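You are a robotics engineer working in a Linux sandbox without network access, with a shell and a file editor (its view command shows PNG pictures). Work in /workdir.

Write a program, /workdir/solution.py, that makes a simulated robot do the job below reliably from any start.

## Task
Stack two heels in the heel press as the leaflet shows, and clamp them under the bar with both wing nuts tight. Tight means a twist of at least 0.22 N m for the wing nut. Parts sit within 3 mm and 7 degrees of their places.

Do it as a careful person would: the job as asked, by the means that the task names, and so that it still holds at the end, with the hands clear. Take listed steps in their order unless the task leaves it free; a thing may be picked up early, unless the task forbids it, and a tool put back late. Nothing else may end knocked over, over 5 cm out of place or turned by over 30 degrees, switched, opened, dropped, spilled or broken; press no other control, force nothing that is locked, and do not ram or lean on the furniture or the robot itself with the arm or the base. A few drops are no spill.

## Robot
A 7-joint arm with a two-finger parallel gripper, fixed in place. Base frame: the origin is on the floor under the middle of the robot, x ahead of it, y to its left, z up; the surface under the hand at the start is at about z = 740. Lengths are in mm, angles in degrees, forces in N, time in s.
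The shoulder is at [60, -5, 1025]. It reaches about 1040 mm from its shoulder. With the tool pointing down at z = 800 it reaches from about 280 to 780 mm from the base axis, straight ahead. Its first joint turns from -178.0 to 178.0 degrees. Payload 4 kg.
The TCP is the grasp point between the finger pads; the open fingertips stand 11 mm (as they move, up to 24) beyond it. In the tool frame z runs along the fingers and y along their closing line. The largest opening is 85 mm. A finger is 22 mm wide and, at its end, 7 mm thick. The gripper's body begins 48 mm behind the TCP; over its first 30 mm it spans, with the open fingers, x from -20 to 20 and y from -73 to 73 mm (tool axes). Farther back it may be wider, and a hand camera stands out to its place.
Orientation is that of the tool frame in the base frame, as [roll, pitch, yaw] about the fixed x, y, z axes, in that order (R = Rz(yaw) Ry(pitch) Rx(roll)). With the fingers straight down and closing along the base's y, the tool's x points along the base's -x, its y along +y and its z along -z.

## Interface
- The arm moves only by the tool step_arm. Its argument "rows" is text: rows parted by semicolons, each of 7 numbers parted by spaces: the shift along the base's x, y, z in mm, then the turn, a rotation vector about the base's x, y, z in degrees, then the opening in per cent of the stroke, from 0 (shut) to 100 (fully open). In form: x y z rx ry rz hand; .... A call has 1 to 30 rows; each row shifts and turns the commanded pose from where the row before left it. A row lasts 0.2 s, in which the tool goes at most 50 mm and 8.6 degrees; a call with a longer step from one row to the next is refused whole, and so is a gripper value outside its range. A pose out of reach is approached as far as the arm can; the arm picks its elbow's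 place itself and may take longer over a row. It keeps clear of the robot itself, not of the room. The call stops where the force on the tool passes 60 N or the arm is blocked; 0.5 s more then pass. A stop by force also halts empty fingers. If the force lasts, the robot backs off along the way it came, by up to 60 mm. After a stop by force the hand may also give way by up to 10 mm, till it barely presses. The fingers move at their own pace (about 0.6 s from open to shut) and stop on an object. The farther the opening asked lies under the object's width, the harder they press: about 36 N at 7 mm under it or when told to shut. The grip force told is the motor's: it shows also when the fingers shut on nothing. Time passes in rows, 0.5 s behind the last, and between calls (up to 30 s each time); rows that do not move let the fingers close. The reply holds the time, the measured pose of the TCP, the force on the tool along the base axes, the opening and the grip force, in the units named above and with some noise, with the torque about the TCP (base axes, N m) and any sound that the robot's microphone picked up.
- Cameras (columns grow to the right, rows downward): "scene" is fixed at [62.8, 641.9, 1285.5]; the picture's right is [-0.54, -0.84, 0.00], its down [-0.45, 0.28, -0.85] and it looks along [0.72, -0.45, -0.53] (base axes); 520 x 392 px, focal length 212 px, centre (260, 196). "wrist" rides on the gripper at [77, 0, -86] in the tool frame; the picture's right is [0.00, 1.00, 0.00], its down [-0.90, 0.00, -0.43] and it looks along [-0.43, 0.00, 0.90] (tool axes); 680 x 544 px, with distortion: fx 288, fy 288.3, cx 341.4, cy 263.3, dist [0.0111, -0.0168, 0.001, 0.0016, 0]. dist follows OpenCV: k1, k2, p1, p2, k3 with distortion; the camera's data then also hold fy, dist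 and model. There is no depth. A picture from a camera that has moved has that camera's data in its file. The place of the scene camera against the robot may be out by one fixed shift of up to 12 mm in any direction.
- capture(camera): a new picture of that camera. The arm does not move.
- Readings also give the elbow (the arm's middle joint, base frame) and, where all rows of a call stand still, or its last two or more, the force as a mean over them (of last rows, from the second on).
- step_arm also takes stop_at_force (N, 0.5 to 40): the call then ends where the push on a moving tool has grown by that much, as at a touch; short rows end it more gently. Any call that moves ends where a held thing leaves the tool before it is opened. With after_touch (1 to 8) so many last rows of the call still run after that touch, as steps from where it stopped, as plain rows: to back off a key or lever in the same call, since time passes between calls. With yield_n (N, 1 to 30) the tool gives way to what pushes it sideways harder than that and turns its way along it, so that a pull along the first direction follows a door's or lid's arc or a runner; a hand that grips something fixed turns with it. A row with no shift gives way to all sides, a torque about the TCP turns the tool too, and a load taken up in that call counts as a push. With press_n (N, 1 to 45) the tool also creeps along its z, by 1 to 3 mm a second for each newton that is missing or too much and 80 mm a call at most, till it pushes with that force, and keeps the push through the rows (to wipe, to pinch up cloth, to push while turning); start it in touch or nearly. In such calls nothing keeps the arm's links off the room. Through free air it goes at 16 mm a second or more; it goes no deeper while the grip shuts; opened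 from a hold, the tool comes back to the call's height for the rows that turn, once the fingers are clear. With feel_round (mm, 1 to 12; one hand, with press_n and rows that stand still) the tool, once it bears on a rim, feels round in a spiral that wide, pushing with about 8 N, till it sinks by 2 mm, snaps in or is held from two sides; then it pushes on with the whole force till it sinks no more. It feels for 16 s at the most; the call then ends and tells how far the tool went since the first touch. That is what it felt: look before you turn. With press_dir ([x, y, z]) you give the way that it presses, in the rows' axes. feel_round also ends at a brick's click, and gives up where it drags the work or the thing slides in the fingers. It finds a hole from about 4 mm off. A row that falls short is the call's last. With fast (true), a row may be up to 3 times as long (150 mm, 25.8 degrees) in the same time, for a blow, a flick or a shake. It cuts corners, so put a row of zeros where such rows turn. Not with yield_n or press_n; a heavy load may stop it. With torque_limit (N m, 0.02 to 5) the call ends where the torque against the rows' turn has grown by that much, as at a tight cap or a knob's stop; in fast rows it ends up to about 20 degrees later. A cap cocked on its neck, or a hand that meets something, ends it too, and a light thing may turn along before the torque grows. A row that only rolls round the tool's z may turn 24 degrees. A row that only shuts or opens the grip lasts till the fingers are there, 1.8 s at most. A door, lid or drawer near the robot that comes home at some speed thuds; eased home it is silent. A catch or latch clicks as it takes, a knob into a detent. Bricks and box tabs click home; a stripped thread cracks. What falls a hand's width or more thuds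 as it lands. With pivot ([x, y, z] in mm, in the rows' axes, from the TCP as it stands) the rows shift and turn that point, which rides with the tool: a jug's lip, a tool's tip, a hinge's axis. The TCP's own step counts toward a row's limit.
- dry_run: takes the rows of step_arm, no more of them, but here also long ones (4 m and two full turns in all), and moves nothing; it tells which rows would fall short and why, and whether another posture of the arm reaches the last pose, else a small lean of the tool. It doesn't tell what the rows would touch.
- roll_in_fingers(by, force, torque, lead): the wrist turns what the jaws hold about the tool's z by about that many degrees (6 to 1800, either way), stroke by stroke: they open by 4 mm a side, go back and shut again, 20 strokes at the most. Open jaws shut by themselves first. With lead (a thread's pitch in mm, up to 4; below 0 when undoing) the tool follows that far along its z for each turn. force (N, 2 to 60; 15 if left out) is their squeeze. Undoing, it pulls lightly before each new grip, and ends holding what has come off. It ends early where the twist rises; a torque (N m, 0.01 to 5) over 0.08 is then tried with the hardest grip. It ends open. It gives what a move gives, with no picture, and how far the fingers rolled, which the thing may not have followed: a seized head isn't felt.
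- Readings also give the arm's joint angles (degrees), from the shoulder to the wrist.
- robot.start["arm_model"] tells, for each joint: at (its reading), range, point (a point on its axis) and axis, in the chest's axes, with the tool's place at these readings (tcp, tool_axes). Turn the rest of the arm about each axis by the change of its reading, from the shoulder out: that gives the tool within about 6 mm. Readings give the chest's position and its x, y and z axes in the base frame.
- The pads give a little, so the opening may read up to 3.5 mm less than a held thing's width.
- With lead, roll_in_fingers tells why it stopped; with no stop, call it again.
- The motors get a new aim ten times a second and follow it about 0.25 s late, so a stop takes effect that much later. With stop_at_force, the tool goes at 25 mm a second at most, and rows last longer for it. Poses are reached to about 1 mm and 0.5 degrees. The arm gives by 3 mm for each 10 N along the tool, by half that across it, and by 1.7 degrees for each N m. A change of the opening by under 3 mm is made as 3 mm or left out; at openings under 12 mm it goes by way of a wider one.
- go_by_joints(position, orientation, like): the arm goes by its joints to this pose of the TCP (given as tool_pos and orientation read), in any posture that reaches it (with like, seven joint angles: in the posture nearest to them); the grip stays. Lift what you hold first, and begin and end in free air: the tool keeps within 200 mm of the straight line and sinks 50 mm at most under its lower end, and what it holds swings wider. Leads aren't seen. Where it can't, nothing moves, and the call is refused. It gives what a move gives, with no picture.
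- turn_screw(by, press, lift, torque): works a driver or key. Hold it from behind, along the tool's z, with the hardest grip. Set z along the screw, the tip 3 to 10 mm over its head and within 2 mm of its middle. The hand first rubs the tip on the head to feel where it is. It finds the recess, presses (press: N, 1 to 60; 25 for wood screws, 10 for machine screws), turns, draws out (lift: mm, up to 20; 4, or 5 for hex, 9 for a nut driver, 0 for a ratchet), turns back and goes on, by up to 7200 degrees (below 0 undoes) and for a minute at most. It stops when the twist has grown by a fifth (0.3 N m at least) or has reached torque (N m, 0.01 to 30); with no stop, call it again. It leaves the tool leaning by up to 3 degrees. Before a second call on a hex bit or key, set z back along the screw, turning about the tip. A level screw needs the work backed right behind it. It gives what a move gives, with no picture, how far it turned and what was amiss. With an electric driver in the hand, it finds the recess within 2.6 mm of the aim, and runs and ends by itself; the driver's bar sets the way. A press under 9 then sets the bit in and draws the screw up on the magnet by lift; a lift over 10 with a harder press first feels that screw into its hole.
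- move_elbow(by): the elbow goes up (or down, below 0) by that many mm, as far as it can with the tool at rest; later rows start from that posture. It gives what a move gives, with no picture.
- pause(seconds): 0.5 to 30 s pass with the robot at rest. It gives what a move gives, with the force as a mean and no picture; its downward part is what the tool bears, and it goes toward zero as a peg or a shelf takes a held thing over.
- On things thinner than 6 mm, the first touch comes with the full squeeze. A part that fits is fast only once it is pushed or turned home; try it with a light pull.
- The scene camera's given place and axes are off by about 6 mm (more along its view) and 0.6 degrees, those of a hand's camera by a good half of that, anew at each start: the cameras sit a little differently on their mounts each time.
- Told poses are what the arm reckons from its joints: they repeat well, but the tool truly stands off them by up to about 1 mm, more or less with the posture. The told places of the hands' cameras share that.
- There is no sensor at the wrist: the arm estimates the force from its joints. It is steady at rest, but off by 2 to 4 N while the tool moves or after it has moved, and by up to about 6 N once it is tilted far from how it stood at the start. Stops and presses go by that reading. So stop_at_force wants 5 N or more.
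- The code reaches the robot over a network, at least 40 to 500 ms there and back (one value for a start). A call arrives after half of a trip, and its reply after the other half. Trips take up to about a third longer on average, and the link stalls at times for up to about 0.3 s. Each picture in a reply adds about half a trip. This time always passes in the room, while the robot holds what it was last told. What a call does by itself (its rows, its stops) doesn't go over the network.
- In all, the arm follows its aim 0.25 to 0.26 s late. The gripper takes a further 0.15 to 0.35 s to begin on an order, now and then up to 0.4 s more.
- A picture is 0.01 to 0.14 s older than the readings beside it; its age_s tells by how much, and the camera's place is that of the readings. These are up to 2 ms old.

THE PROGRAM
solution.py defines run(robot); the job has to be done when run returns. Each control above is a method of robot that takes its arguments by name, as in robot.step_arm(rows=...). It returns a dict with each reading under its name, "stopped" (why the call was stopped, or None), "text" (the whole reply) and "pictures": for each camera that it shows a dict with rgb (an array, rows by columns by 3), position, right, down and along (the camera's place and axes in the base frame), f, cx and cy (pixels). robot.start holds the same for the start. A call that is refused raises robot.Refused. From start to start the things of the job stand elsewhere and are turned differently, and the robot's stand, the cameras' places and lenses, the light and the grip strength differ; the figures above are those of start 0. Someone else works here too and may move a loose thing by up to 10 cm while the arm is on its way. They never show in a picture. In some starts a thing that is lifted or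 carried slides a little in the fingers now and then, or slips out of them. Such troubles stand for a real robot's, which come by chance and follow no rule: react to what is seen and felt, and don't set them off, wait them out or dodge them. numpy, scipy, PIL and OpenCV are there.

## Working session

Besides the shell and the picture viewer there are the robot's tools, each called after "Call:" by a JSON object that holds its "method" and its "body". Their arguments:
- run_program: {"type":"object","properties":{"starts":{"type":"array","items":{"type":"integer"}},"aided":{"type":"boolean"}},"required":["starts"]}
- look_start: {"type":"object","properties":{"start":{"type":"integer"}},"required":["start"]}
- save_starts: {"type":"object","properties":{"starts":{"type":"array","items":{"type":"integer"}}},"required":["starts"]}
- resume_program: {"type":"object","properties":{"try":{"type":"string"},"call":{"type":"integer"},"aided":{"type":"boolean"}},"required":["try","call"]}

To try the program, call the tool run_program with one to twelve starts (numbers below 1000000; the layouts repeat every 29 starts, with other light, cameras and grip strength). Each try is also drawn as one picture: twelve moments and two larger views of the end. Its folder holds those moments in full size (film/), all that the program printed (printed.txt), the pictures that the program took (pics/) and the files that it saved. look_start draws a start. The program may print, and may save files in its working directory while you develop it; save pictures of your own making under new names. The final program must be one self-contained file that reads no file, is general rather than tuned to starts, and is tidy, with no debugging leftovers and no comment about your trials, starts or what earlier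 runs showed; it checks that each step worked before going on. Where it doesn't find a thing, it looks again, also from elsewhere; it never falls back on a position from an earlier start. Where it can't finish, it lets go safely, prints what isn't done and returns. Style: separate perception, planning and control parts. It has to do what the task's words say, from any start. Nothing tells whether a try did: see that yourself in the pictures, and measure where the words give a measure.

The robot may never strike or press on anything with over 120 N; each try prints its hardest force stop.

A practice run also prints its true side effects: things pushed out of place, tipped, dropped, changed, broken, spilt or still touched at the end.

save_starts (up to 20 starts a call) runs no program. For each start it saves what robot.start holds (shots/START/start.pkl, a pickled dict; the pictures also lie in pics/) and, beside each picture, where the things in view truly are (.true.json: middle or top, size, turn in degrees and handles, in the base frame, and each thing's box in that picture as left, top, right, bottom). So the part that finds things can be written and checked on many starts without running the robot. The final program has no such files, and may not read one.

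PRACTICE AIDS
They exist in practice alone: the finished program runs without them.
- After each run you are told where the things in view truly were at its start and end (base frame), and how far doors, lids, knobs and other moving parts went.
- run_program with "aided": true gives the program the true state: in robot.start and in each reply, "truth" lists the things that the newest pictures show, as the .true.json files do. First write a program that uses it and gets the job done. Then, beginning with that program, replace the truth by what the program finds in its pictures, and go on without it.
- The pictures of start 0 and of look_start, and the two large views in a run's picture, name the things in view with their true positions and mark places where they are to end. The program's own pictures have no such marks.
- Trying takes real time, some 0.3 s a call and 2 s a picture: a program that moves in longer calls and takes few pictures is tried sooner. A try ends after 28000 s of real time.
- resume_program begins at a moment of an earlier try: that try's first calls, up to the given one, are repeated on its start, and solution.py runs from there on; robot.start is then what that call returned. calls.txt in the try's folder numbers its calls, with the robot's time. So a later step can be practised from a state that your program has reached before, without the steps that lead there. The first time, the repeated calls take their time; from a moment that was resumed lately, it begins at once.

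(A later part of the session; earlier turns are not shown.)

```bash
cd /workdir; cat src/p2*.py
```

```text
# ======================================================================================
# Planning
# ======================================================================================

UPPER_ARM, FOREARM, WRIST_TO_TCP = 420.8, 314.4, 309.5
ROAMING_Z = 1080.0


def arm_demands(tool):
    """What a tool pose asks of the arm with its elbow up: stretch, angles of joints 1, 2 and 4, wrist bend and twist."""
    wrist = apply(tool, (0, 0, -WRIST_TO_TCP)) - SHOULDER
    span = np.linalg.norm(wrist)
    q1 = np.degrees(np.arctan2(wrist[1], wrist[0]))
    q4 = np.arccos(np.clip((span ** 2 - UPPER_ARM ** 2 - FOREARM ** 2) / (2 * UPPER_ARM * FOREARM), -1, 1))
    q2 = np.degrees(np.arccos(wrist[2] / span) - np.arcsin(np.clip(FOREARM * np.sin(q4) / span, -1, 1)))
    forearm = (turn(z=q1) @ turn(y=q2 + np.degrees(q4)))[:3, 2]
    bend = np.degrees(np.arccos(np.clip(forearm @ tool[:3, 2], -1, 1)))
    return span, q1, q2, np.degrees(q4), bend, wrap(yaw_of(tool @ DOWN) - q1)


def twist_of(tool):
    return arm_demands(tool)[5]


def reachable(tool, slack=0.0):
    span, *_, bend, twist = arm_demands(tool)
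    return 295 - slack < span < UPPER_ARM + FOREARM - 14 + slack and bend < 102 + slack and abs(twist) < 150 + slack


def strain(tool):
    """How far a pose is from the arm's easiest: about 1 for a quarter turn of the wrist."""
    span, *_, bend, twist = arm_demands(tool)
    return (twist / 90) ** 2 + (max(0, bend - 60) / 30) ** 2 + (max(0, span - 680) / 40) ** 2


def posture(tool):
    """Joint angles, with the elbow up, for a pose in which the fingers point about downward."""
    _, q1, q2, q4, bend, twist = arm_demands(tool)
    return [q1, q2, 0.0, q4, 0.0, bend, twist]


def between(start, goal, stride=35.0, swing=7.5, laps=0):
    """Poses along a straight line, the last being the goal; laps adds whole turns about the vertical."""
    yaw = wrap(yaw_of(goal) - yaw_of(start)) + 360 * laps
    lean = difference(start, turn(z=-yaw) @ goal)[3:]
    count = max(1, int(np.ceil(max(distance(start, goal) / stride, (abs(yaw) + np.linalg.norm(lean)) / swing))))
    poses = []
    for share in np.arange(1, count + 1) / count:
        pose = turn(z=share * yaw) @ turn(*(share * lean)) @ start
        pose[:3, 3] = (1 - share) * start[:3, 3] + share * goal[:3, 3]
        poses.append(pose)
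    return poses


def azimuth(point):
    return float(np.degrees(np.arctan2(point[1] - SHOULDER[1], point[0] - SHOULDER[0])))


def overlook(point, heading=None):
    """A high pose in reach from which the camera looks down on a place on the bench."""
    outward = azimuth(point)
    heading = outward if heading is None else heading
    for back in range(0, 900, 15):
        pose = level(point[0], point[1], 0, outward) @ shift(x=-back)
        pose = tool_pose(apply(level(*pose[:3, 3], heading), (-70, 0, ROAMING_Z)), heading, 18)
        if reachable(pose):
            return pose
    return tool_pose(apply(level(*SHOULDER[:2], 0, outward), (450, 0, ROAMING_Z)), outward, 18)


def surface_points(outline, low, high, spacing):
    """Points on the walls and the top of an upright prism."""
    rim = along_polygon(outline, spacing)[0]
    walls = [rim + (0, 0, z) for z in np.linspace(low, high, int((high - low) / spacing) + 2)]
    middle = rim.mean(0)
    return np.concatenate(walls + [middle + share * (rim - middle) + (0, 0, high) for share in (0.1, 0.3, 0.5, 0.7, 0.85)])


def press_points():
    posts = [((STUD_X, y, 0), 4.0, STUD_HEIGHT) for y in STUD_PLACES]
    posts += [((0, y + hole, 0), 2.0, PIN_HEIGHT) for y in HEEL_PLACES for hole in PIN_HOLES]
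    return np.concatenate([surface_points(PLATE, -PLATE_HEIGHT, 0, 6.0)]
                          + [circle(foot, radius, 6)[0] + (0, 0, z) for foot, radius, height in posts
                             for z in np.linspace(0, height, 12)])


def leaflet_points():
    half, depth, height = LEAFLET
    along, across = (grid.ravel() for grid in np.meshgrid(np.linspace(0, 2, 39), np.linspace(-half, half, 29)))
    return np.c_[along * depth, across, height * (1 - abs(along - 1))]


class Scene:
    """What is known of the bench: the press, the leaflet, the parts, and points that the bench is known to bear."""

    def __init__(self, press, leaflet):
        self.press, self.leaflet = press, leaflet
        self.floor = press[2, 3] - PLATE_HEIGHT
        self.travel_z = press[2, 3] + STUD_HEIGHT + 45
        self.loose, self.placed, self.failures = [], [], []
        self.footing = apply(press, np.c_[PLATE, np.zeros(4)])[:, :2]
        self.fixed = [(apply(press, press_points()), 0.0)]
        if leaflet is not None:
            self.fixed.append((apply(leaflet, leaflet_points()), 8.0))

    def add(self, part):
        self.loose.append(part)
        self.footing = np.r_[self.footing, [part.middle[:2]]]

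    def missing(self):
        """The kinds of which not all parts are accounted for."""
        known = [part.kind for part in self.loose + self.placed]
        return [kind for kind in KINDS if known.count(kind) < sum(step[0] is kind for step in STEPS)]

    def open_to_view(self, eye, point):
        """Whether a point is on the job's stretch of the bench, and neither the leaflet nor the press is in the way."""
        x, y, _ = apply(inverse(self.press), point)
        ray = point + np.linspace(0, 1, 80)[:, None] * (eye - point)
        hidden = (np.abs(apply(inverse(self.press), ray)) < (*PLATE[1], 30)).all(1)
        if self.leaflet is not None:
            depth, across, z = apply(inverse(self.leaflet), ray).T
            hidden |= (abs(across) < LEAFLET[0]) & (z < LEAFLET[2] * (1 - abs(depth / LEAFLET[1] - 1)))
        return abs(y) < 570 and abs(x) < 380 and not hidden.any()

    def fences(self):
        """Other people's things may stand to the left and right of the job's; the hand keeps out of there."""
        across = apply(inverse(self.press), np.c_[self.footing, np.zeros(len(self.footing))])[:, 1]
        grid = np.meshgrid(np.arange(-300, 301, 15), (min(across.min(), -400) - 100, max(across.max(), 400) + 100),
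                           np.arange(0, 181, 15))
        return apply(self.press, np.stack(grid, -1).reshape(-1, 3))

    def obstacles(self, without=()):
        """Points on things, each with the room to leave around it."""
        groups = self.fixed + [(self.fences(), 8.0)]
        groups += [(apply(part.pose, part.kind.hull), 0.0) for part in self.loose + self.placed if part not in without]
        return np.concatenate([np.c_[points, np.full(len(points), room)] for points, room in groups])

    def place_of(self, kind, side):
        """Where a part is to end, on the left (0) or the right (1) of the press."""
        if kind in LAYERS:
            return self.press @ shift(0, HEEL_PLACES[side], sum(layer.thickness for layer in LAYERS[:LAYERS.index(kind)]))
        top = sum(layer.thickness for layer in LAYERS)
        return self.press @ (shift(STUD_X, 0, top) if kind is BAR else shift(STUD_X, STUD_PLACES[side], STUD_HEIGHT))


def clearance(tool, opening, obstacles, floor):
    """The least gap between the hand and things, less the room due; only the fingers' ends may come close."""
    boxes = hand_boxes(round(opening))
    room = np.where(boxes[:, 1, 2] > fingertip_z(round(opening)) - 10, 0.0, 4.0)
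    drop = np.minimum(boxes[:, 0] * tool[2, :3], boxes[:, 1] * tool[2, :3]).sum(1)
    least = (tool[2, 3] + drop - floor - room)[room > 0].min()
    local = apply(inverse(tool), obstacles[:, :3])
    near = (np.abs(local[:, 0] - 25) < 115) & (np.abs(local[:, 1]) < 130) & (local[:, 2] < 60)
    if near.any():
        gaps = np.maximum(boxes[:, 0] - local[near, None], local[near, None] - boxes[:, 1]).clip(0)
        least = min(least, (np.linalg.norm(gaps, axis=2) - room - obstacles[near, 3:]).min())
    return least


@dataclass
class Grip:
    """The tool's pose for taking a part, how doubtful that grip is, and the opening to come down with."""
    part: Part
    pinch: Pinch
    tilt: float
    tool: np.ndarray
    doubt: float
    opening: float = STROKE

    @property
    def held(self):
        return inverse(self.tool) @ self.part.pose

    @property
    def manner(self):
        return self.part.kind, self.pinch, self.tilt


def grip_on(part, pinch, tilt, floor):
    """The grip whose pads cover a pinch, with their lowest corner just off the floor."""
    point = apply(part.pose, pinch.point)
    lowest = 0.7 if part.lying else 6.0 if part.kind is NUT else 1.7
    inset = max(9.0 if part.lying and tilt < 0 else 5.0, 11 - abs(tilt) / 5)
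    sine, cosine = np.sin(np.radians(abs(tilt))), np.cos(np.radians(tilt))
    depth = (point[2] - floor - lowest - inset * sine) / cosine
    tool = tool_pose(point, yaw_of(part.pose) + pinch.yaw, tilt)
    tool = tool @ shift(np.sign(tilt) * (11 - inset), 0, depth - fingertip_z(pinch.width))
    return Grip(part, pinch, tilt, tool, pinch.doubt + abs(tilt) / 7)


def room_at(scene, obstacles, tool, width):
    """The widest useful opening with which the hand can come down to a pose, and the gap left; or None."""
    if not (reachable(tool) and reachable(at_height(tool, scene.travel_z))):
        return None
    best = None
    for play in (7.0, 4.5, 2.5):
        wide = min(width + 2 * play, STROKE)
        gap = min(clearance(raised(tool, up), opening, obstacles, scene.floor)
                  for up, opening in ((0, wide), (0, width), (12, wide), (40, wide)))
        if gap > 1.2 and (best is None or min(gap, play) > best[1]):
            best = wide, min(gap, play)
        if gap > play:
            break
    return best


def stood_up(held):
    """The way in which a held nut is set on its foot: as upright as the hand can tilt over the bench."""
    pose = min((tool_pose((0, 0, 0), 0, tilt) @ held for tilt in range(-30, 61, 2)), key=slant_of)
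    return raised(pose, -apply(pose, NUT.hull)[:, 2].min())


def onward_grips(scene, part):
    """Grips with which a part can go straight to the press; for a lying nut, those that can stand it up.

    A nut that is let go with some lean drops onto its foot.
    """
    tilts = (-30, -20, -10, 0, 35, 45, 60) if part.lying else (0,) if part.kind is NUT else (0, 10)
    grips = [grip_on(part, pinch, tilt, scene.floor) for pinch in part.kind.pinches if pinch.fits_press for tilt in tilts]
    if not part.lying:
        return grips
    leans = [slant_of(stood_up(grip.held)) for grip in grips]
    return [replace(grip, doubt=grip.doubt + (lean / 12) ** 2) for grip, lean in zip(grips, leans) if lean < 39]


def shifting_grips(scene, part):
    """All grips with which a part can be moved to another place on the bench."""
    pinches = part.kind.pinches + (NUT.lying_pinches if part.lying else [])
    return [grip_on(part, pinch, tilt, scene.floor) for pinch in pinches for tilt in (0, 15, -15, 25, -25, 35, 45)]


def best_grip(scene, grips, without=()):
    """Of some grips on one part, the surest one that has room; or None."""
    best, best_score = None, -np.inf
    obstacles = scene.obstacles([*(grip.part for grip in grips), *without])
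    for grip in grips:
        room = room_at(scene, obstacles, grip.tool, grip.pinch.width)
        if room is not None and reachable(hover_for(scene, grip.tool)):
            score = room[1] - grip.doubt - strain(grip.tool) - 3 * scene.failures.count(grip.manner)
            if score > best_score:
                best, best_score, grip.opening = grip, score, room[0]
    return best


def free_spots(scene, part):
    """Points on the bench among the job's things, the roomiest and handiest first, with the room around each."""
    x, y = (grid.ravel() for grid in np.meshgrid(np.arange(-260, 161, 20), np.arange(-440, 441, 20)))
    spots = apply(at_height(scene.press, scene.floor), np.c_[x, y, 0 * x])
    footing = cv2.convexHull(scene.footing.astype(np.float32))
    inside = np.array([cv2.pointPolygonTest(footing, spot, True) for spot in spots[:, :2].tolist()])
    room = cKDTree(scene.obstacles([part])[:, :2]).query(spots[:, :2])[0]
    reach = np.linalg.norm(spots[:, :2] - SHOULDER[:2], axis=1)
    usable = (inside > 0) & (room > 40) & (reach > 360) & (reach < 690)
    score = np.minimum(room, 80) + np.minimum(inside, 40) - abs(reach - 520) / 8
    score -= np.linalg.norm(spots - part.middle, axis=1) / 25
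    return spots[usable][np.argsort(-score[usable])]


def plan_set_down(scene, part, held, width, rest, avoid=()):
    """Where to set a held part down, resting in a given way, so that it can go on from there.

    Returns the part's pose and the opening for letting go, or None.
    """
    obstacles = scene.obstacles([part])
    tree = cKDTree(obstacles[:, :2])
    for spot in free_spots(scene, part)[:150]:
        if any(np.linalg.norm(spot[:2] - point[:2]) < 110 for point in avoid):
            continue
        options = []
        for yaw in azimuth(spot) + np.arange(0, 360, 30):
            there = Part(part.kind, resting(part.kind, rest, spot, yaw, scene.floor))
            tool = there.pose @ inverse(held)
            if not reachable(tool) or tree.query(apply(there.pose, part.kind.hull)[:, :2])[0].min() < 15:
                continue
            room = room_at(scene, obstacles, tool, width)
            onward = room and room[1] > 4 and best_grip(scene, onward_grips(scene, there), [part])
            if onward and onward.opening > onward.pinch.width + 8 and (there.lying or onward.tilt == 0):
                options.append((strain(tool) + strain(onward.tool) + onward.doubt, there.pose, room[0]))
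        if options:
            return min(options, key=lambda option: option[0])[1:]
    return None


def hover_for(scene, tool):
    """A pose at travel height from which the camera has a clear view of what a grip aims at."""
    return at_height(tool @ shift(z=-110), scene.travel_z)


def plan_route(scene, start, goal, opening, load=None):
    """Poses that lead at travel height to above a goal, clear of things and within the joints' ranges.

    The load holds points of what is carried, in the tool frame.
    """
    obstacles = scene.obstacles()
    obstacles = obstacles[obstacles[:, 2] > scene.floor + 30]
    tree = cKDTree(obstacles[:, :3])
    first, last = (at_height(pose, max(pose[2, 3], scene.travel_z)) for pose in (start, goal))

    def passable(poses):
        if not all(reachable(pose, slack=10) for pose in poses):
            return False
        return all(clearance(pose, opening, obstacles, scene.floor) > 0
                   and (load is None or tree.query(apply(pose, load))[0].min() > 6) for pose in poses[1::2])

    def eased(pose, inward, upright):
        point = pose[:3, 3] - apply(turn(z=azimuth(pose[:3, 3])), (inward, 0, 0))
        return tool_pose(point, yaw_of(pose @ DOWN)) if upright else shift(*(point - pose[:3, 3])) @ pose

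    # Turning while tilted would flip the wrist, so the hand straightens up for the way.
    tilted = min(slant_of(first), slant_of(last)) < 163 and np.linalg.norm(difference(first, last)[3:]) > 20
    ways = sorted(itertools.product((0, 60, 130, 200), (0, 60, 130, 200), (1,) if tilted else (0, 1)), key=sum)
    for (ins, outs, upright), bulge, laps in itertools.product(ways, (False, True), (0, 1, -1)):
        a, b = eased(first, ins, upright), eased(last, outs, upright)
        middle = between(a, b, laps=laps)
        if bulge:
            middle = [on_arc(pose, a, b, (index + 1) / len(middle)) for index, pose in enumerate(middle)]
        poses = between(first, a) + middle + between(b, last)
        if passable(poses):
            return between(start, first) + poses
    return None


def on_arc(pose, start, goal, share):
    """A pose of a straight way, pushed out so that its distance from the shoulder changes evenly."""
    radii = [np.linalg.norm(each[:2, 3] - SHOULDER[:2]) for each in (pose, start, goal)]
    outward = (1 - share) * radii[1] + share * radii[2] - radii[0]
    return shift(*apply(turn(z=azimuth(pose[:3, 3])), (outward, 0, 0))) @ pose


def screwed(pose, nut, angle):
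    """A pose after it has followed a nut down its thread by an angle."""
    return shift(*nut[:2, 3], -LEAD * angle / 360) @ turn(z=-angle) @ shift(*-nut[:2, 3]) @ pose


def hub_grip(nut):
    """The tool's pose for turning a nut: the pads take its hub, and their edges drive the wings.

    Of the two such poses, it is the one that leaves the wrist more travel for screwing down.
    """
    point = apply(nut, (0, 0, NUT.LENGTH / 2 + fingertip_z(2 * NUT.RADIUS)))
    return max((tool_pose(point, yaw_of(nut) + yaw) for yaw in (90, -90)), key=lambda pose: wrap(twist_of(pose) + 45))


def level_rest(part, floor):
    """The way in which a part rested when it was last on the bench."""
    return inverse(level(*part.pose[:2, 3], floor, yaw_of(part.pose))) @ part.pose if part.lying else np.eye(4)


def grip_to_make_room(scene, parts):
    """A grip for moving one of some parts to a handier place, or else a neighbour that is in their way."""
    for part in parts:
        grip = best_grip(scene, shifting_grips(scene, part))
        if grip is not None:
            return grip
    for part, other in sorted(itertools.product(parts, scene.loose), key=lambda pair: distance(pair[0].pose, pair[1].pose)):
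        if other is not part and distance(part.pose, other.pose) < 170:
            grip = best_grip(scene, shifting_grips(scene, other))
            if grip is not None:
                return grip
    return None
```

```bash
cd /workdir; cat src/p3*.py src/p4*.py
```

```text
# ======================================================================================
# Control
# ======================================================================================

class Arm:
    """Moves the tool through poses, works the fingers and takes pictures."""

    def __init__(self, robot):
        self.robot = robot
        self.mount = np.eye(4)
        self._read(robot.start)
        self.tool_from_camera = inverse(told_camera(robot.start["pictures"]["wrist"])) @ self.pose
        self.asked = min(self.opening, STROKE)
        self._lose_aim()

    def _read(self, reply):
        self.reply = reply
        self.pose = shift(*reply["tool_pos"])
        self.pose[:3, :3] = Rotation.from_euler("xyz", reply["orientation"], degrees=True).as_matrix()
        self.opening = float(reply["gripper_width"])
        self.joints = np.array(reply["joint angles"], float)

    def _call(self, control, **arguments):
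        try:
            self._read(control(**arguments))
        except self.robot.Refused as refusal:
            self._lose_aim()
            raise Trouble(f"the robot refused a move ({refusal})") from refusal

    def _lose_aim(self):
        """The commanded pose is not told; after a stop it is estimated anew from where the tool rests."""
        self.aim, self.landings = self.pose.copy(), 1

    def _send(self, poses, **options):
        """One call of step_arm; returns why it stopped, or None. The robot takes shifts in tenths of a mm."""
        rows = []
        for pose in poses:
            row = difference(self.aim, pose)
            row = np.r_[row[:3].round(1), row[3:].round(2)]
            self.aim = stepped(self.aim, row)
            rows.append(" ".join(f"{value:.2f}" for value in (*row, np.clip(100 * self.asked / STROKE, 0, 100))))
        self._call(self.robot.step_arm, rows=";".join(rows), **options)
        if self.reply["stopped"]:
            self._lose_aim()
        return self.reply["stopped"]

    def travel(self, poses):
        """Go through poses in free air and come to rest."""
        poses = poses + poses[-1:] * 2
        for first in range(0, len(poses), 30):
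            stopped = self._send(poses[first:first + 30])
            error = difference(self.aim, self.pose)
            if stopped or np.linalg.norm(error[:3]) > 6 or np.linalg.norm(error[3:]) > 3:
                self._lose_aim()
                raise Trouble(f"the arm did not get through ({stopped or 'it fell short'})")
        self.landings += 1
        self.aim = stepped(self.aim, error / min(self.landings, 12))

    def move(self, goal, stride=35.0):
        self.travel(between(self.aim, goal, stride))

    def feel(self, goal, force, stride=2.5):
        """Go slowly straight to a pose, ending early at a touch; returns how far short the tool stayed."""
        poses = between(self.aim, goal, stride)
        for first in range(0, len(poses), 30):
            if self._send(poses[first:first + 30], stop_at_force=force):
                break
        return self.pose[2, 3] - goal[2, 3]

    def work_fingers(self, opening):
        if abs(opening - self.asked) > 0.5:
            self.asked = opening
            self._send([self.aim])

    def twist(self, poses, torque):
        """Turn through up to 30 poses, until the torque has grown by an amount; returns whether it did."""
        stopped = self._send(poses, torque_limit=torque)
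        if stopped and "torque" not in stopped:
            raise Trouble(f"the wrist did not get round ({stopped})")
        return bool(stopped)

    def lean(self, by):
        """Shift the commanded pose up or down while the tool is held fast, so that it pulls or pushes."""
        self._send([raised(self.aim, by)] * 3)

    def raise_elbow(self):
        self._call(self.robot.move_elbow, by=400)
        self._lose_aim()

    @property
    def holds_something(self):
        return self.opening > self.asked + 3.5

    @property
    def wrist_flipped(self):
        return self.joints[5] < 0 and slant_of(self.pose) > 160

    def swing_to(self, goal):
        """Go by joints, high above the bench, into the posture with the elbow up."""
        angles = Rotation.from_matrix(goal[:3, :3]).as_euler("xyz", degrees=True)
        self._call(self.robot.go_by_joints, position=goal[:3, 3].tolist(), orientation=angles.tolist(),
                   like=[float(q) for q in posture(goal)])
        self._lose_aim()

    def look(self):
        picture = self.robot.capture(camera="wrist")["pictures"]["wrist"]
        return View(picture, told_camera(picture) @ self.tool_from_camera, self.opening, self.mount)


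# ======================================================================================
# The job
# ======================================================================================

# Places to look down on, about the press.
OVERVIEW = ((0, 330), (0, -330), (110, 0))
SEARCH = ((-130, -120), (-130, 120), (120, 250), (-120, 450), (120, -250), (-120, -450), (-60, 0))

# Tool poses for calibrating the camera: x, y and z about the press, heading and tilt.
CALIBRATION = ((-60, 0, 200, 0, 0), (-60, 0, 110, 0, 0), (-70, 0, 130, 0, 25),
               (-25, 30, 150, -80, 0), (-25, -30, 150, 80, 0), (-30, 0, 130, 135, 0))

# The twist, in N m, at which a wing nut is left. It is well over the 0.22 asked for, since the arm reads it only roughly.
TIGHT_TORQUE = 0.65


@dataclass
class Load:
    """A part in the fingers: where it is pinched, and its pose in the tool frame."""
    part: Part
    pinch: Pinch
    held: np.ndarray

    def tool_for(self, pose):
        return pose @ inverse(self.held)


class Job:
    """Finds the things, brings each part to its place and checks it there."""

    def __init__(self, robot):
        self.robot, self.arm = robot, Arm(robot)
        self.scene = self.load = None

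    # ---- Looking around ----

    def find_press(self):
        """Look where the first picture shows something like the press, then all along the bench."""
        arm = self.arm
        first = View(self.robot.start["pictures"]["wrist"], arm.pose, arm.opening, arm.mount)
        places = [pose[:3, 3] for pose in plate_candidates(first)[:2]]
        places += [apply(level(*SHOULDER[:2], 0, angle), (560, 0, 0)) for angle in (0, 35, -35, 70, -70)]
        arm.move(at_height(arm.aim, max(arm.aim[2, 3], ROAMING_Z + 30)))
        for place in places:
            arm.swing_to(overlook(place))
            view = arm.look()
            for guess in plate_candidates(view)[:3]:
                fit = fit_press(view, guess)
                if fit.support > 0.55 and fit.seen > 0.7:
                    return fit.pose, view
        raise Trouble("the heel press was not found")

    def get_bearings(self):
        """Find the press, the leaflet and the parts, and calibrate the camera on the press."""
        arm = self.arm
        press, view = self.find_press()
        views, close = [view], []
        for x, y in OVERVIEW:
            arm.move(overlook(apply(press, (x, y, 0)), yaw_of(press)), 45)
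            views.append(arm.look())
        for x, y, z, heading, tilt in CALIBRATION:
            arm.move(tool_pose(apply(press, (x, y, z)), yaw_of(press) + heading, tilt), 45)
            close.append(arm.look())
        arm.mount, press = calibrate(close, press)
        for view in views + close:
            view.remount(arm.mount)
        self.scene = Scene(press, find_leaflet(views, press))
        for view in views + close:
            self.note_parts(view)
        self.search(())
        return True

    def note_parts(self, view):
        """Add the missing parts that a view shows."""
        scene = self.scene

        def allowed(point):
            return scene.open_to_view(view.eye, point) and all(
                np.linalg.norm(point - part.middle) > 18 for part in scene.loose)

        colours = {kind.colour for kind in scene.missing()}
        for part in find_parts(view, [kind for kind in KINDS if kind.colour in colours], allowed, scene.floor):
            if part.kind in scene.missing():
                scene.add(part)

    def locate(self, view, part):
        """Update a loose part's pose from a view, or else forget the part; returns whether it was there."""
        pose = find_again(view, part, self.scene.floor)
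        if pose is None:
            self.scene.loose.remove(part)
        else:
            part.pose = pose
        return pose is not None

    def check_parts(self, view):
        """Forget the loose parts that a view should show but does not."""
        for part in list(self.scene.loose):
            steep = np.linalg.norm(part.middle[:2] - view.eye[:2]) < view.eye[2] - part.middle[2]
            if steep and view.sees(apply(part.pose, part.kind.hull)).all():
                self.locate(view, part)

    def search(self, points):
        """Look down on some points, then on one place after another until all parts are accounted for."""
        scene = self.scene
        places = [apply(scene.press, (x, y, 0)) for x, y in OVERVIEW + SEARCH]
        for index, place in enumerate([*points, *places]):
            if index >= len(points) and not scene.missing():
                return
            self.go_over(overlook(place))
            view = self.arm.look()
            self.check_parts(view)
            self.note_parts(view)

    # ---- Handling parts ----

    def go_over(self, goal):
        """Travel to above a tool pose."""
        arm, load = self.arm, self.load
        carried = None if load is None else apply(load.held, load.part.kind.hull)
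        route = plan_route(self.scene, arm.aim, goal, arm.opening, carried)
        if route is None:
            raise Trouble("no clear way was found for the hand")
        arm.travel(route)

    def rise(self):
        arm = self.arm
        if arm.aim[2, 3] < self.scene.travel_z - 5:
            first = between(arm.aim, raised(arm.aim, 5), 2.5)
            arm.travel(first + between(first[-1], at_height(arm.aim, self.scene.travel_z), 20))

    def right_wrist(self):
        """A wrist that has flipped over comes back when the elbow is raised with the hand stretched out."""
        heading = azimuth(self.scene.press[:3, 3])
        point = apply(level(*SHOULDER[:2], 0, heading), (580, 0, self.scene.travel_z + 70))
        self.go_over(tool_pose(point, heading, 55))
        self.arm.raise_elbow()
        self.arm.move(tool_pose(point, heading))

    def aim(self, grip, family):
        """Look closely at the part; returns the grip as it now has to be, or None if it must be planned anew."""
        arm, scene, part = self.arm, self.scene, grip.part
        arm.work_fingers(grip.opening)
        self.go_over(hover_for(scene, grip.tool))
        if not self.locate(arm.look(), part):
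            raise Trouble(f"the {part.kind.name} is not where it was seen")
        return best_grip(scene, [other for other in family(scene, part) if other.tilt == grip.tilt
                                 and np.linalg.norm(difference(grip.tool, other.tool)[3:]) < 20])

    def take(self, grip):
        """Grip a part and lift it."""
        arm, scene, part, tool = self.arm, self.scene, grip.part, grip.tool
        arm.work_fingers(grip.opening)
        self.go_over(tool)
        arm.move(raised(tool, 20))
        if arm.feel(tool, 8) > 2.5:
            raise Trouble(f"the fingers met something beside the {part.kind.name}")
        arm.work_fingers(grip.pinch.width - 9)
        if not -5 < arm.opening - grip.pinch.width < 3:
            raise Trouble(f"the fingers did not shut on the {part.kind.name} as they should")
        held = inverse(arm.pose) @ part.pose
        self.load = Load(part, grip.pinch, shift(y=-apply(held, grip.pinch.point)[1]) @ held)
        scene.loose.remove(part)
        self.rise()

    def see_load(self):
        load, view = self.load, self.arm.look()
        fit = fit_held(view, load.part.kind, view.tool @ load.held, load.pinch)
        if fit.support < 0.55:
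            raise Trouble(f"the {load.part.kind.name} was not made out in the fingers")
        load.held = inverse(view.tool) @ fit.pose

    def let_go(self, opening):
        """Open the fingers and draw them up; returns the part that they held."""
        part, arm = self.load.part, self.arm
        part.pose, self.load = arm.pose @ self.load.held, None
        arm.work_fingers(opening)
        self.rise()
        return part

    def set_down(self, rest):
        """Set the held part down at a free spot of the bench, resting in a given way."""
        arm, scene, load = self.arm, self.scene, self.load
        taken = []
        for _ in range(3):
            plan = plan_set_down(scene, load.part, load.held, load.pinch.width, rest, taken)
            if plan is None:
                break
            pose, opening = plan
            tool = load.tool_for(pose)
            self.go_over(tool)
            arm.move(raised(tool, 22))
            if arm.feel(raised(tool, -6), 6, 1.5) - 6 < 6:
                scene.add(self.let_go(opening))
                return
            taken.append(pose[:3, 3])
            self.rise()
        raise Trouble(f"no free spot was found for the {load.part.kind.name}")

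    def seat(self, place):
        """Lower the held part over the pins or studs into its place, and check it there."""
        arm, scene, load = self.arm, self.scene, self.load
        kind = load.part.kind
        if kind is BAR:
            place = min((place, place @ turn(z=180)), key=lambda pose: strain(load.tool_for(pose)))
        entry = scene.press[2, 3] + (STUD_HEIGHT if kind is BAR else PIN_HEIGHT) - place[2, 3]
        for _ in range(3):
            self.go_over(load.tool_for(place))
            self.see_load()
            tool = load.tool_for(place)
            arm.move(raised(tool, entry + 5))
            if arm.feel(raised(tool, -6), 10, 2.0) - 6 < 2.3:
                break
            self.rise()
        else:
            raise Trouble(f"the {kind.name} did not go down into its place")
        self.let_go(load.pinch.width + 10)
        if not self.note_placed(kind, place):
            raise Trouble(f"the {kind.name} is not seen in its place")

    def note_placed(self, kind, place):
        """Whether the camera shows a flat part in its place; if so, it counts as placed."""
        part = Part(kind, place)
        fit = fit_stacked(self.arm.look(), part)
        there = fit.support > 0.6 and fit.seen > 0.4 and distance(fit.pose, place) < 3
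        if there:
            self.scene.placed.append(part)
        return there

    # ---- The wing nuts ----

    def start_nut(self, stud):
        """Set the held nut on a stud, give it half a turn and try it with a light pull."""
        arm, load = self.arm, self.load
        place = min((stud @ turn(z=yaw) for yaw in range(0, 360, 5)),
                    key=lambda pose: abs(twist_of(load.tool_for(pose)) - 50))
        for _ in range(3):
            self.go_over(load.tool_for(place))
            self.see_load()
            tool = load.tool_for(place)
            arm.move(raised(tool, 5))
            arm.feel(raised(tool, -8), 6, 0.7)
            arm.lean(-3.5)
            arm.twist([screwed(arm.aim, stud, angle) for angle in np.linspace(7.5, 180, 24)], 0.45)
            height = arm.pose[2, 3]
            arm.lean(6.5)
            if arm.pose[2, 3] - height < 1.0:
                arm.lean(height - arm.aim[2, 3])
                pose = level(*stud[:2, 3], stud[2, 3] - CAUGHT_DEPTH, yaw_of(arm.pose @ load.held))
                self.scene.placed.append(Part(NUT, pose))
                self.load = None
                arm.work_fingers(NUT.SPAN + 12)
                return
            self.rise()
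        raise Trouble("the wing nut did not catch on its stud")

    def grip_hub(self, nut):
        """Take a nut on its stud by the hub, coming round clockwise so that the wrist's friction is taken up."""
        arm, tool = self.arm, hub_grip(nut.pose)
        lead_in = screwed(tool, nut.pose, -5)
        arm.work_fingers(NUT.SPAN + 12)
        if distance(arm.aim, tool) > 10:
            self.rise()
            self.go_over(lead_in)
            arm.move(raised(lead_in, 20))
            if arm.feel(lead_in, 8) > 2.5:
                raise Trouble("the fingers met something beside a wing nut")
            arm.move(tool)
        else:
            back = twist_of(lead_in) - twist_of(arm.aim)
            arm.travel(between(arm.aim, lead_in, laps=round((back - wrap(back)) / 360)) + [tool])
        arm.work_fingers(2 * NUT.RADIUS - 9)
        if not -4 < arm.opening - 2 * NUT.RADIUS < 6:
            nut.pose = nut.pose @ turn(z=-50)
            raise Trouble("the fingers did not shut on a wing nut's hub")
        return tool

    def turn_nut(self, nut, angle, pace, slip=0.0):
        """Screw a nut down by one stroke, at so many degrees a row; returns whether it came up tight.

        A stiff nut lags behind the fingers, so it is reckoned to have turned less by the slip.
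        """
        arm, tool = self.arm, self.grip_hub(nut)
        angles = np.arange(pace, min(angle, twist_of(tool) + 140) + 0.1, pace)
        tight = arm.twist([screwed(tool, nut.pose, each) for each in angles], TIGHT_TORQUE)
        turned = (yaw_of(tool) - yaw_of(arm.pose) + 90) % 360 - 90
        nut.pose = screwed(nut.pose, nut.pose, turned - slip)
        arm.work_fingers(NUT.SPAN + 12)
        return tight

    def tighten(self):
        """Run both nuts down near the bar and tighten them by turns, so that it stays level; then try each again."""
        nuts = [part for part in reversed(self.scene.placed) if part.kind is NUT]
        bar_top = self.scene.place_of(BAR, 0)[2, 3] + BAR.thickness
        for nut in nuts:
            while nut.pose[2, 3] > bar_top + 0.3:
                if self.turn_nut(nut, 180, 7.5):
                    break
        for _ in range(2):
            slack = nuts[::-1]
            for _ in range(20):
                slack = [nut for nut in slack if not self.turn_nut(nut, 90, 3.0, slip=10)]
            if slack:
                raise Trouble("a wing nut turns without getting tight")
        return True

    # ---- The steps ----

    def advance(self, kind, side):
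        """Bring a part of a kind one move nearer to its place; returns whether it is there."""
        scene, place = self.scene, self.scene.place_of(kind, side)
        if self.arm.wrist_flipped:
            self.right_wrist()
        parts = sorted((part for part in scene.loose if part.kind is kind), key=lambda part: part.lying)
        if not parts:
            raise Trouble(f"no {kind.name} was found")
        grip = next(filter(None, (best_grip(scene, onward_grips(scene, part)) for part in parts)), None)
        family = shifting_grips if grip is None else onward_grips
        grip = grip or grip_to_make_room(scene, parts)
        if grip is None:
            raise Trouble(f"the fingers have no room at the {kind.name}")
        grip = self.aim(grip, family)
        if grip is None:
            return False
        try:
            self.take(grip)
            if family is shifting_grips:
                self.set_down(level_rest(grip.part, scene.floor))
            elif grip.part.lying:
                self.set_down(stood_up(self.load.held))
            else:
                (self.start_nut if kind is NUT else self.seat)(place)
                return True
        except Trouble:
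            scene.failures.append(grip.manner)
            raise
        return False

    def get_clear(self):
        """Lift the hand clear of everything and put down what it still holds."""
        arm = self.arm
        if not arm.holds_something:
            self.load = None
        if self.load is None:
            arm.work_fingers(min(STROKE, max(arm.asked, arm.opening + 8)))
        self.rise()
        if self.load is not None:
            self.set_down(level_rest(self.load.part, self.scene.floor))

    def recover(self):
        """Get clear and look again where the trouble was."""
        if self.scene is not None:
            place = self.arm.pose[:3, 3].copy()
            self.get_clear()
            self.search([place])

    def persist(self, step, tries):
        """Repeat a step until it reports that it is done, recovering after each trouble."""
        trouble = None
        for _ in range(tries):
            try:
                if trouble is not None:
                    self.recover()
                trouble = None
                if step():
                    return
            except Trouble as fresh:
                trouble = fresh
                print(f"Trouble: {trouble}.")
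        raise trouble or Trouble("the part did not come any nearer to its place")

    def do(self):
        """Work through the job; returns the names of the steps that are not done."""
        steps = [("find the press and the parts", self.get_bearings, 3)]
        steps += [(f"fit the {kind.name}" + ("" if kind is BAR else (" on the left", " on the right")[side]),
                   functools.partial(self.advance, kind, side), 14) for kind, side in STEPS]
        steps += [("tighten the wing nuts", self.tighten, 5)]
        for index, (_, step, tries) in enumerate(steps):
            try:
                self.persist(step, tries)
            except Trouble:
                return [name for name, _, _ in steps[index:]]
        return []

    def withdraw(self):
        """Leave the hand empty and high above the bench."""
        if self.scene is not None:
            self.get_clear()
            self.go_over(overlook(self.scene.press[:3, 3]))


def run(robot):
    job = Job(robot)
    left = job.do()
    try:
        job.withdraw()
    except Trouble as trouble:
        print(f"Trouble: {trouble}.")
    print(f"Not done: {'; '.join(left)}." if left else "Both heels are stacked and clamped, and both wing nuts are tight.")
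```

```bash
cd /workdir; cat dev/hooks.py dev/h.py dev/lg.sh dev/build.sh dev/t_plan.py dev/ed.py; ls; ls tries 2>/dev/null | tail
```

```text
# ---- dev hooks ----
import pickle,time,traceback,os
np.set_printoptions(precision=2,suppress=True,linewidth=200)
JL=open('joints.txt','w'); LOG=open('log.txt','w'); CALLS=[0]; T0=time.time()
def log(*a): print('[%d]'%CALLS[0],*a,file=LOG,flush=True)
class Proxy:
    def __init__(s,r): s.r=r; s.start=r.start; s.Refused=r.Refused
    def __getattr__(s,n):
        f=getattr(s.r,n)
        def g(**k):
            CALLS[0]+=1; rep=f(**k)
            if n!='capture': print(CALLS[0],n,rep['tool_pos'],rep['orientation'],rep['joint angles'],rep['elbow'],rep['gripper_width'],rep['clock'],file=JL,flush=True)
            if n=='capture': LASTPIC[0]=rep['pictures'][k['camera']]
            elif rep.get('stopped') or k.get('stop_at_force') or k.get('torque_limit') or k.get('press_n'):
                log('  ',' '.join('%s=%s'%(a[:6],b) for a,b in k.items() if a!='rows'),'pos',rep['tool_pos'],'F',rep['wrist_force'],'T',rep['ft_torque'],'w',rep['gripper_width'],(rep.get('stopped') or '').replace('the force on the tool changed by as much as was asked','touch').split('; the commanded')[0][:120])
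            for line in rep.get('text','').split('\n'):
                if any(w in line for w in ('sound','heard','thud','crack','click','microphone')): log('   SOUND',line)
            return rep
        return g
LASTPIC=[None]
def overlay(view,model,pose,name,half=None):
    e=model(apply(inverse(pose),view.eye)); P=apply(pose,e.points); px=view.project(P); vis=view.sees(P)
    c=(px.min(0)+px.max(0))/2; h=half or max(50,(px.max(0)-px.min(0)).max()/2+25); k=200/h
    M=np.array([[k,0,200-k*c[0]],[0,k,200-k*c[1]]])
    im=cv2.warpAffine((view.rgb*130).clip(0,255).astype(np.uint8)[...,::-1].copy(),M,(400,400),flags=cv2.INTER_CUBIC)
    for q,v in zip(px,vis): cv2.circle(im,tuple(np.round((k*(q-c)+200)*16).astype(int)),12,(0,255,0) if v else (255,0,255),-1,cv2.LINE_AA,4)
    os.makedirs('ov',exist_ok=True); cv2.imwrite('ov/%03d_%s.png'%(CALLS[0],name),im)
_look=Arm.look
def look(self):
    v=_look(self); v.saved=(LASTPIC[0],v.tool.copy(),self.opening,self.mount.copy()); return v
Arm.look=look
def keep(view,name,**k):
    os.makedirs('fits',exist_ok=True); pickle.dump(dict(view=view.saved,**k),open('fits/%03d_%s.pkl'%(CALLS[0],name),'wb'))
_fit_held=fit_held
def fit_held(view,kind,expected,pinch,*a):
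    f=_fit_held(view,kind,expected,pinch,*a); T=inverse(view.tool)
    log('held',kind.name,'sup %.2f seen %.2f'%(f.support,f.seen),'moved',difference(T@expected@shift(*pinch.point),T@f.pose@shift(*pinch.point)),'w',view.opening)
    overlay(view,kind.edges,f.pose,'held'); keep(view,'held',kind=kind.name,expected=expected,pinch=vars(pinch),pose=f.pose); return f
class _P(pickle.Pickler):
    def persistent_id(s,o): return o.name if any(o is k for k in KINDS) else None
    def reducer_override(s,o):
        if type(o).__name__ in ('Scene','Part','Load','Pinch','Screwing') : return (dict,(),None,None,iter([('__c',type(o).__name__)]+list(vars(o).items())))
        return NotImplemented
class _U(pickle.Unpickler):
    def persistent_load(s,n): return {k.name:k for k in KINDS}[n]
def _revive(o,memo):
    if isinstance(o,dict) and '__c' in o:
        if id(o) not in memo:
            c=globals()[o['__c']]; r=memo[id(o)]=c.__new__(c); r.__dict__.update({k:_revive(v,memo) for k,v in o.items() if k!='__c'})
        return memo[id(o)]
    if isinstance(o,dict): return {k:_revive(v,memo) for k,v in o.items()}
    if isinstance(o,list): return [_revive(v,memo) for v in o]
    return o
def dump_scene(job):
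    os.makedirs('state',exist_ok=True)
    _P(open('state/%d.pkl'%CALLS[0],'wb')).dump(dict(job={k:v for k,v in vars(job).items() if k not in('robot','arm')},arm={k:v for k,v in vars(job.arm).items() if k not in('robot','reply')}))
def load_scene(job,path):
    d=_revive(_U(open(path,'rb')).load(),{}); job.__dict__.update(d['job']); job.arm.__dict__.update(d['arm'])
    CALLS[0]=int(os.path.basename(path)[:-4])
def _wrap(name,before=None,after=None):
    f=getattr(Job,name)
    def g(self,*a,**k):
        if before: before(self,*a,**k)
        try: r=f(self,*a,**k)
        except Trouble as e: log('TROUBLE in',name,e); raise
        if after: after(self,r,*a,**k)
        return r
    setattr(Job,name,g)
_wrap('advance',lambda j,k,s:(log('=== advance',k.name,s,'clock',j.arm.reply['clock'],'real %.0f'%(time.time()-T0),'joints',j.arm.joints.round()),dump_scene(j)))
_wrap('take',lambda j,g:log('take',g.part.kind.name,g.part.middle,'slant %.0f'%slant_of(g.part.pose),'tilt',g.tilt,'pinch',round(g.pinch.yaw),round(g.pinch.width,1),'open',round(g.opening,1)))
_wrap('search',lambda j,p:log('search',np.round(p),'missing',[k.name for k in j.scene.missing()]),lambda j,r,*a:log('parts',' '.join('%s%s'%(p.kind.name.split()[0],p.middle[:2].round().astype(int).tolist()) for p in j.scene.loose)))
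_wrap('recover',lambda j:(log('RECOVER',j.arm.opening,j.arm.asked,j.load is not None),dump_scene(j)))
_wrap('set_down',lambda j,r:dump_scene(j),lambda j,r,*a:log('set down',j.scene.loose[-1].middle,'slant %.0f'%slant_of(j.scene.loose[-1].pose)))
_wrap('get_bearings'); _wrap('right_wrist',lambda j:log('UNFLIP')); _wrap('start_nut',lambda j,r:dump_scene(j)); _wrap('tighten',lambda j:(log('=== tighten'),dump_scene(j)),lambda j,r:dump_scene(j))
_wrap('turn_nut',None,lambda j,r,n,*a,**k:log('turn',[m is n for m in j.scene.placed].index(True)-11,a,'z %.2f'%n.pose[2,3],r))
_find_again=find_again
def find_again(view,part,*a):
    r=_find_again(view,part,*a); kind=part.kind; who=traceback.extract_stack(limit=3)[0].name
    if who=='aim' or r is None:
        log('rest',who,kind.name,'GONE %s'%part.middle if r is None else 'moved %s'%difference(part.pose@shift(*kind.middle),r@shift(*kind.middle)))
        overlay(view,kind.edges,part.pose if r is None else r,'rest'); keep(view,'rest',kind=kind.name,expected=part.pose,pose=r)
    return r
_fit_stacked=fit_stacked
def fit_stacked(view,part):
    f=_fit_stacked(view,part); kind=part.kind
    log('stacked',kind.name,'sup %.2f seen %.2f'%(f.support,f.seen),'moved',difference(part.pose,f.pose))
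    overlay(view,kind.edges,f.pose,'stack'); keep(view,'stack',kind=kind.name,expected=part.pose,pose=f.pose); return f
_note=Job.note_parts
def note_parts(self,view):
    n=len(self.scene.loose); t=time.time(); _note(self,view); VIEWS.append(view.saved); pickle.dump(VIEWS,open('views.pkl','wb'))
Job.note_parts=note_parts; VIEWS=[]
_run=run
def resumed(robot,path):
    robot=Proxy(robot); st=dict(robot.start); st['pictures']=pickle.load(open('/workdir/shots/0/start.pkl','rb'))['pictures']; robot.start=st
    job=Job(robot); load_scene(job,path); return job
def run(robot):
    try: _run(Proxy(robot))
    except Exception: log(traceback.format_exc()); print(traceback.format_exc()[-500:])
import pickle,glob,json,time,sys
exec(''.join(open(f).read() for f in sorted(glob.glob('/workdir/src/p*.py'))))
np.set_printoptions(precision=2,suppress=True,linewidth=170)
def truth(i):
    t=json.load(open(f'/workdir/shots/{i}/pics/000_wrist.true.json'))['things']+json.load(open(f'/workdir/shots/{i}/pics/000_scene.true.json'))['things']
    return sorted(set((x['name'],tuple(x['centre']),x['yaw']) for x in t if any(k in x['name'] for k in ('heel','bar','nut'))))
def survey(i):
    log,P=pickle.load(open(f'/workdir/runs/006_start{i}/views.pkl','rb'))
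    return [View(p,T,o,np.eye(4)) for p,T,o in log],P
def startview(i):
    d=pickle.load(open(f'/workdir/shots/{i}/start.pkl','rb'))
    T=shift(*d['tool_pos']); T[:3,:3]=Rotation.from_euler('xyz',d['orientation'],degrees=True).as_matrix()
    return View(d['pictures']['wrist'],T,85,np.eye(4))
def show(rgb,g=130): return (rgb*g).clip(0,255).astype(np.uint8)[...,::-1].copy()
SV=[1,2,3,5,6,8,10,13]
KN={k.name:k for k in KINDS}
def loadfit(f):
    d=pickle.load(open(f,'rb')); d['v']=View(*d['view']); d['k']=KN[d['kind']]; return d
def crop(view,model,poses,size=500,half=None,gain=130,gamma=1.0):
    e=model(apply(inverse(poses[0]),view.eye)); px=view.project(apply(poses[0],e.points))
    c=(px.min(0)+px.max(0))/2; h=half or max(30,(px.max(0)-px.min(0)).max()/2+15); k=size/2/h
    M=np.array([[k,0,size/2-k*c[0]],[0,k,size/2-k*c[1]]])
    im=cv2.warpAffine(((view.rgb.clip(0)**gamma)*gain).clip(0,255).astype(np.uint8)[...,::-1].copy(),M,(size,size),flags=cv2.INTER_CUBIC)
    for pose,col in zip(poses,((0,255,0),(0,0,255),(255,255,0))):
        e=model(apply(inverse(pose),view.eye)); P=apply(pose,e.points)
        for q,v in zip(view.project(P),view.sees(P)):
            if v: cv2.circle(im,tuple(np.round((k*(q-c)+size/2)*16).astype(int)),14,col,-1,cv2.LINE_AA,4)
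    return im
def sheetof(ims,cols,out='/tmp/m.png'):
    ims=list(ims)
    while len(ims)%cols: ims.append(np.zeros_like(ims[0]))
    cv2.imwrite(out,np.vstack([np.hstack(ims[r:r+cols]) for r in range(0,len(ims),cols)]))
#!/bin/bash
# lg.sh run from to
awk -v a=$2 -v b=$3 '{n=substr($1,2)+0; if(n>=a&&n<=b)print}' /workdir/runs/$1/log.txt | sed 's/ heel lift//; s/ T \[[^]]*\]//; s/ joints.*//; s/  */ /g; s/\[ /[/g; s/the fingers did not shut/NOSHUT/' | cut -c1-150
#!/bin/bash
cd /workdir; cat src/p*.py "$@" > solution.py; python3 -c "import ast;ast.parse(open('solution.py').read())"
exec(open('/workdir/dev/h.py').read())
cal=pickle.load(open('/tmp/cal.pkl','rb'))
KN={k.name:k for k in KINDS}
def scene_of(i):
    m,P,L=cal[i]; sc=Scene(P,L)
    for n,c,y in truth(i):
        if n not in KN: continue
        k=KN[n]
        if k is NUT: pose=resting(k,k.LYING,c,y-90,sc.floor)
        else: pose=resting(k,np.eye(4),c,y+90,sc.floor)
        p=Part(k,pose)
        if all(np.linalg.norm(p.middle-q.middle)>10 for q in sc.loose): sc.loose.append(p)
    sc.footing=np.r_[sc.footing,[p.middle[:2] for p in sc.loose]]
    return sc
if __name__=='__main__':
  for i in SV:
    sc=scene_of(i); out=[]; t=time.time(); cur=hover_for(sc,tool_pose(sc.press[:3,3],yaw_of(sc.press)))
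    def go(goal,o):
        global cur
        r=plan_route(sc,cur,goal,o)
        if r is None: out.append('NOROUTE'+(str([(p[:3,3],round(yaw_of(p)),round(180-slant_of(p)),np.array(arm_demands(p)), round(clearance(at_height(p,sc.travel_z),o,sc.obstacles(),sc.floor))) for p in (cur,goal)]) if len(sys.argv)>1 else ''))
        cur=goal
    for k in KINDS:
        for side,p in enumerate([p for p in sc.loose if p.kind is k]):
            txt=k.name.split()[0]+':'
            for step in range(4):
                g=best_grip(sc,onward_grips(sc,p)); rest=stood_up(g.held) if g and p.lying else None
                if g and not p.lying:
                    txt+='D%d/%d'%(g.tilt,g.opening-g.pinch.width); go(g.tool,g.opening)
                    T=sc.place_of(k,side)@inverse(g.held)
                    if k is not NUT and k is not BAR:
                        if room_at(sc,sc.obstacles([p]),T,g.pinch.width) is None: txt+='!NOROOM'
                        go(T,g.pinch.width)
                    sc.loose.remove(p); sc.placed.append(Part(k,sc.place_of(k,side))); break
                if not g:
                    g=best_grip(sc,shifting_grips(sc,p)); rest=k.rests[0]
                    if not g: txt+='BLOCKED'; break
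                go(hover_for(sc,g.tool),g.opening); go(g.tool,g.opening)
                r=plan_set_down(sc,p,g.held,g.pinch.width,rest)
                txt+='s%d/%d:%d '%(g.tilt,g.opening-g.pinch.width,slant_of(rest))
                if r is None: txt+='NOSPOT'; break
                go(r[0]@inverse(g.held),g.pinch.width); p.pose=r[0]
            out.append(txt)
    print(i,'%.0fs'%(time.time()-t),' | '.join(out))
def edit(p,*pairs):
    s=open(p).read()
    for a,b in pairs:
        assert s.count(a)==1,(p,a,s.count(a))
        s=s.replace(a,b)
    open(p,'w').write(s)
def cut(p,start,end,new):
    s=open(p).read(); i=s.index(start); j=s.index(end,i) if end else len(s)
    open(p,'w').write(s[:i]+new+s[j:])
dev
pics
runs
shots
solution.py
src
start0
```

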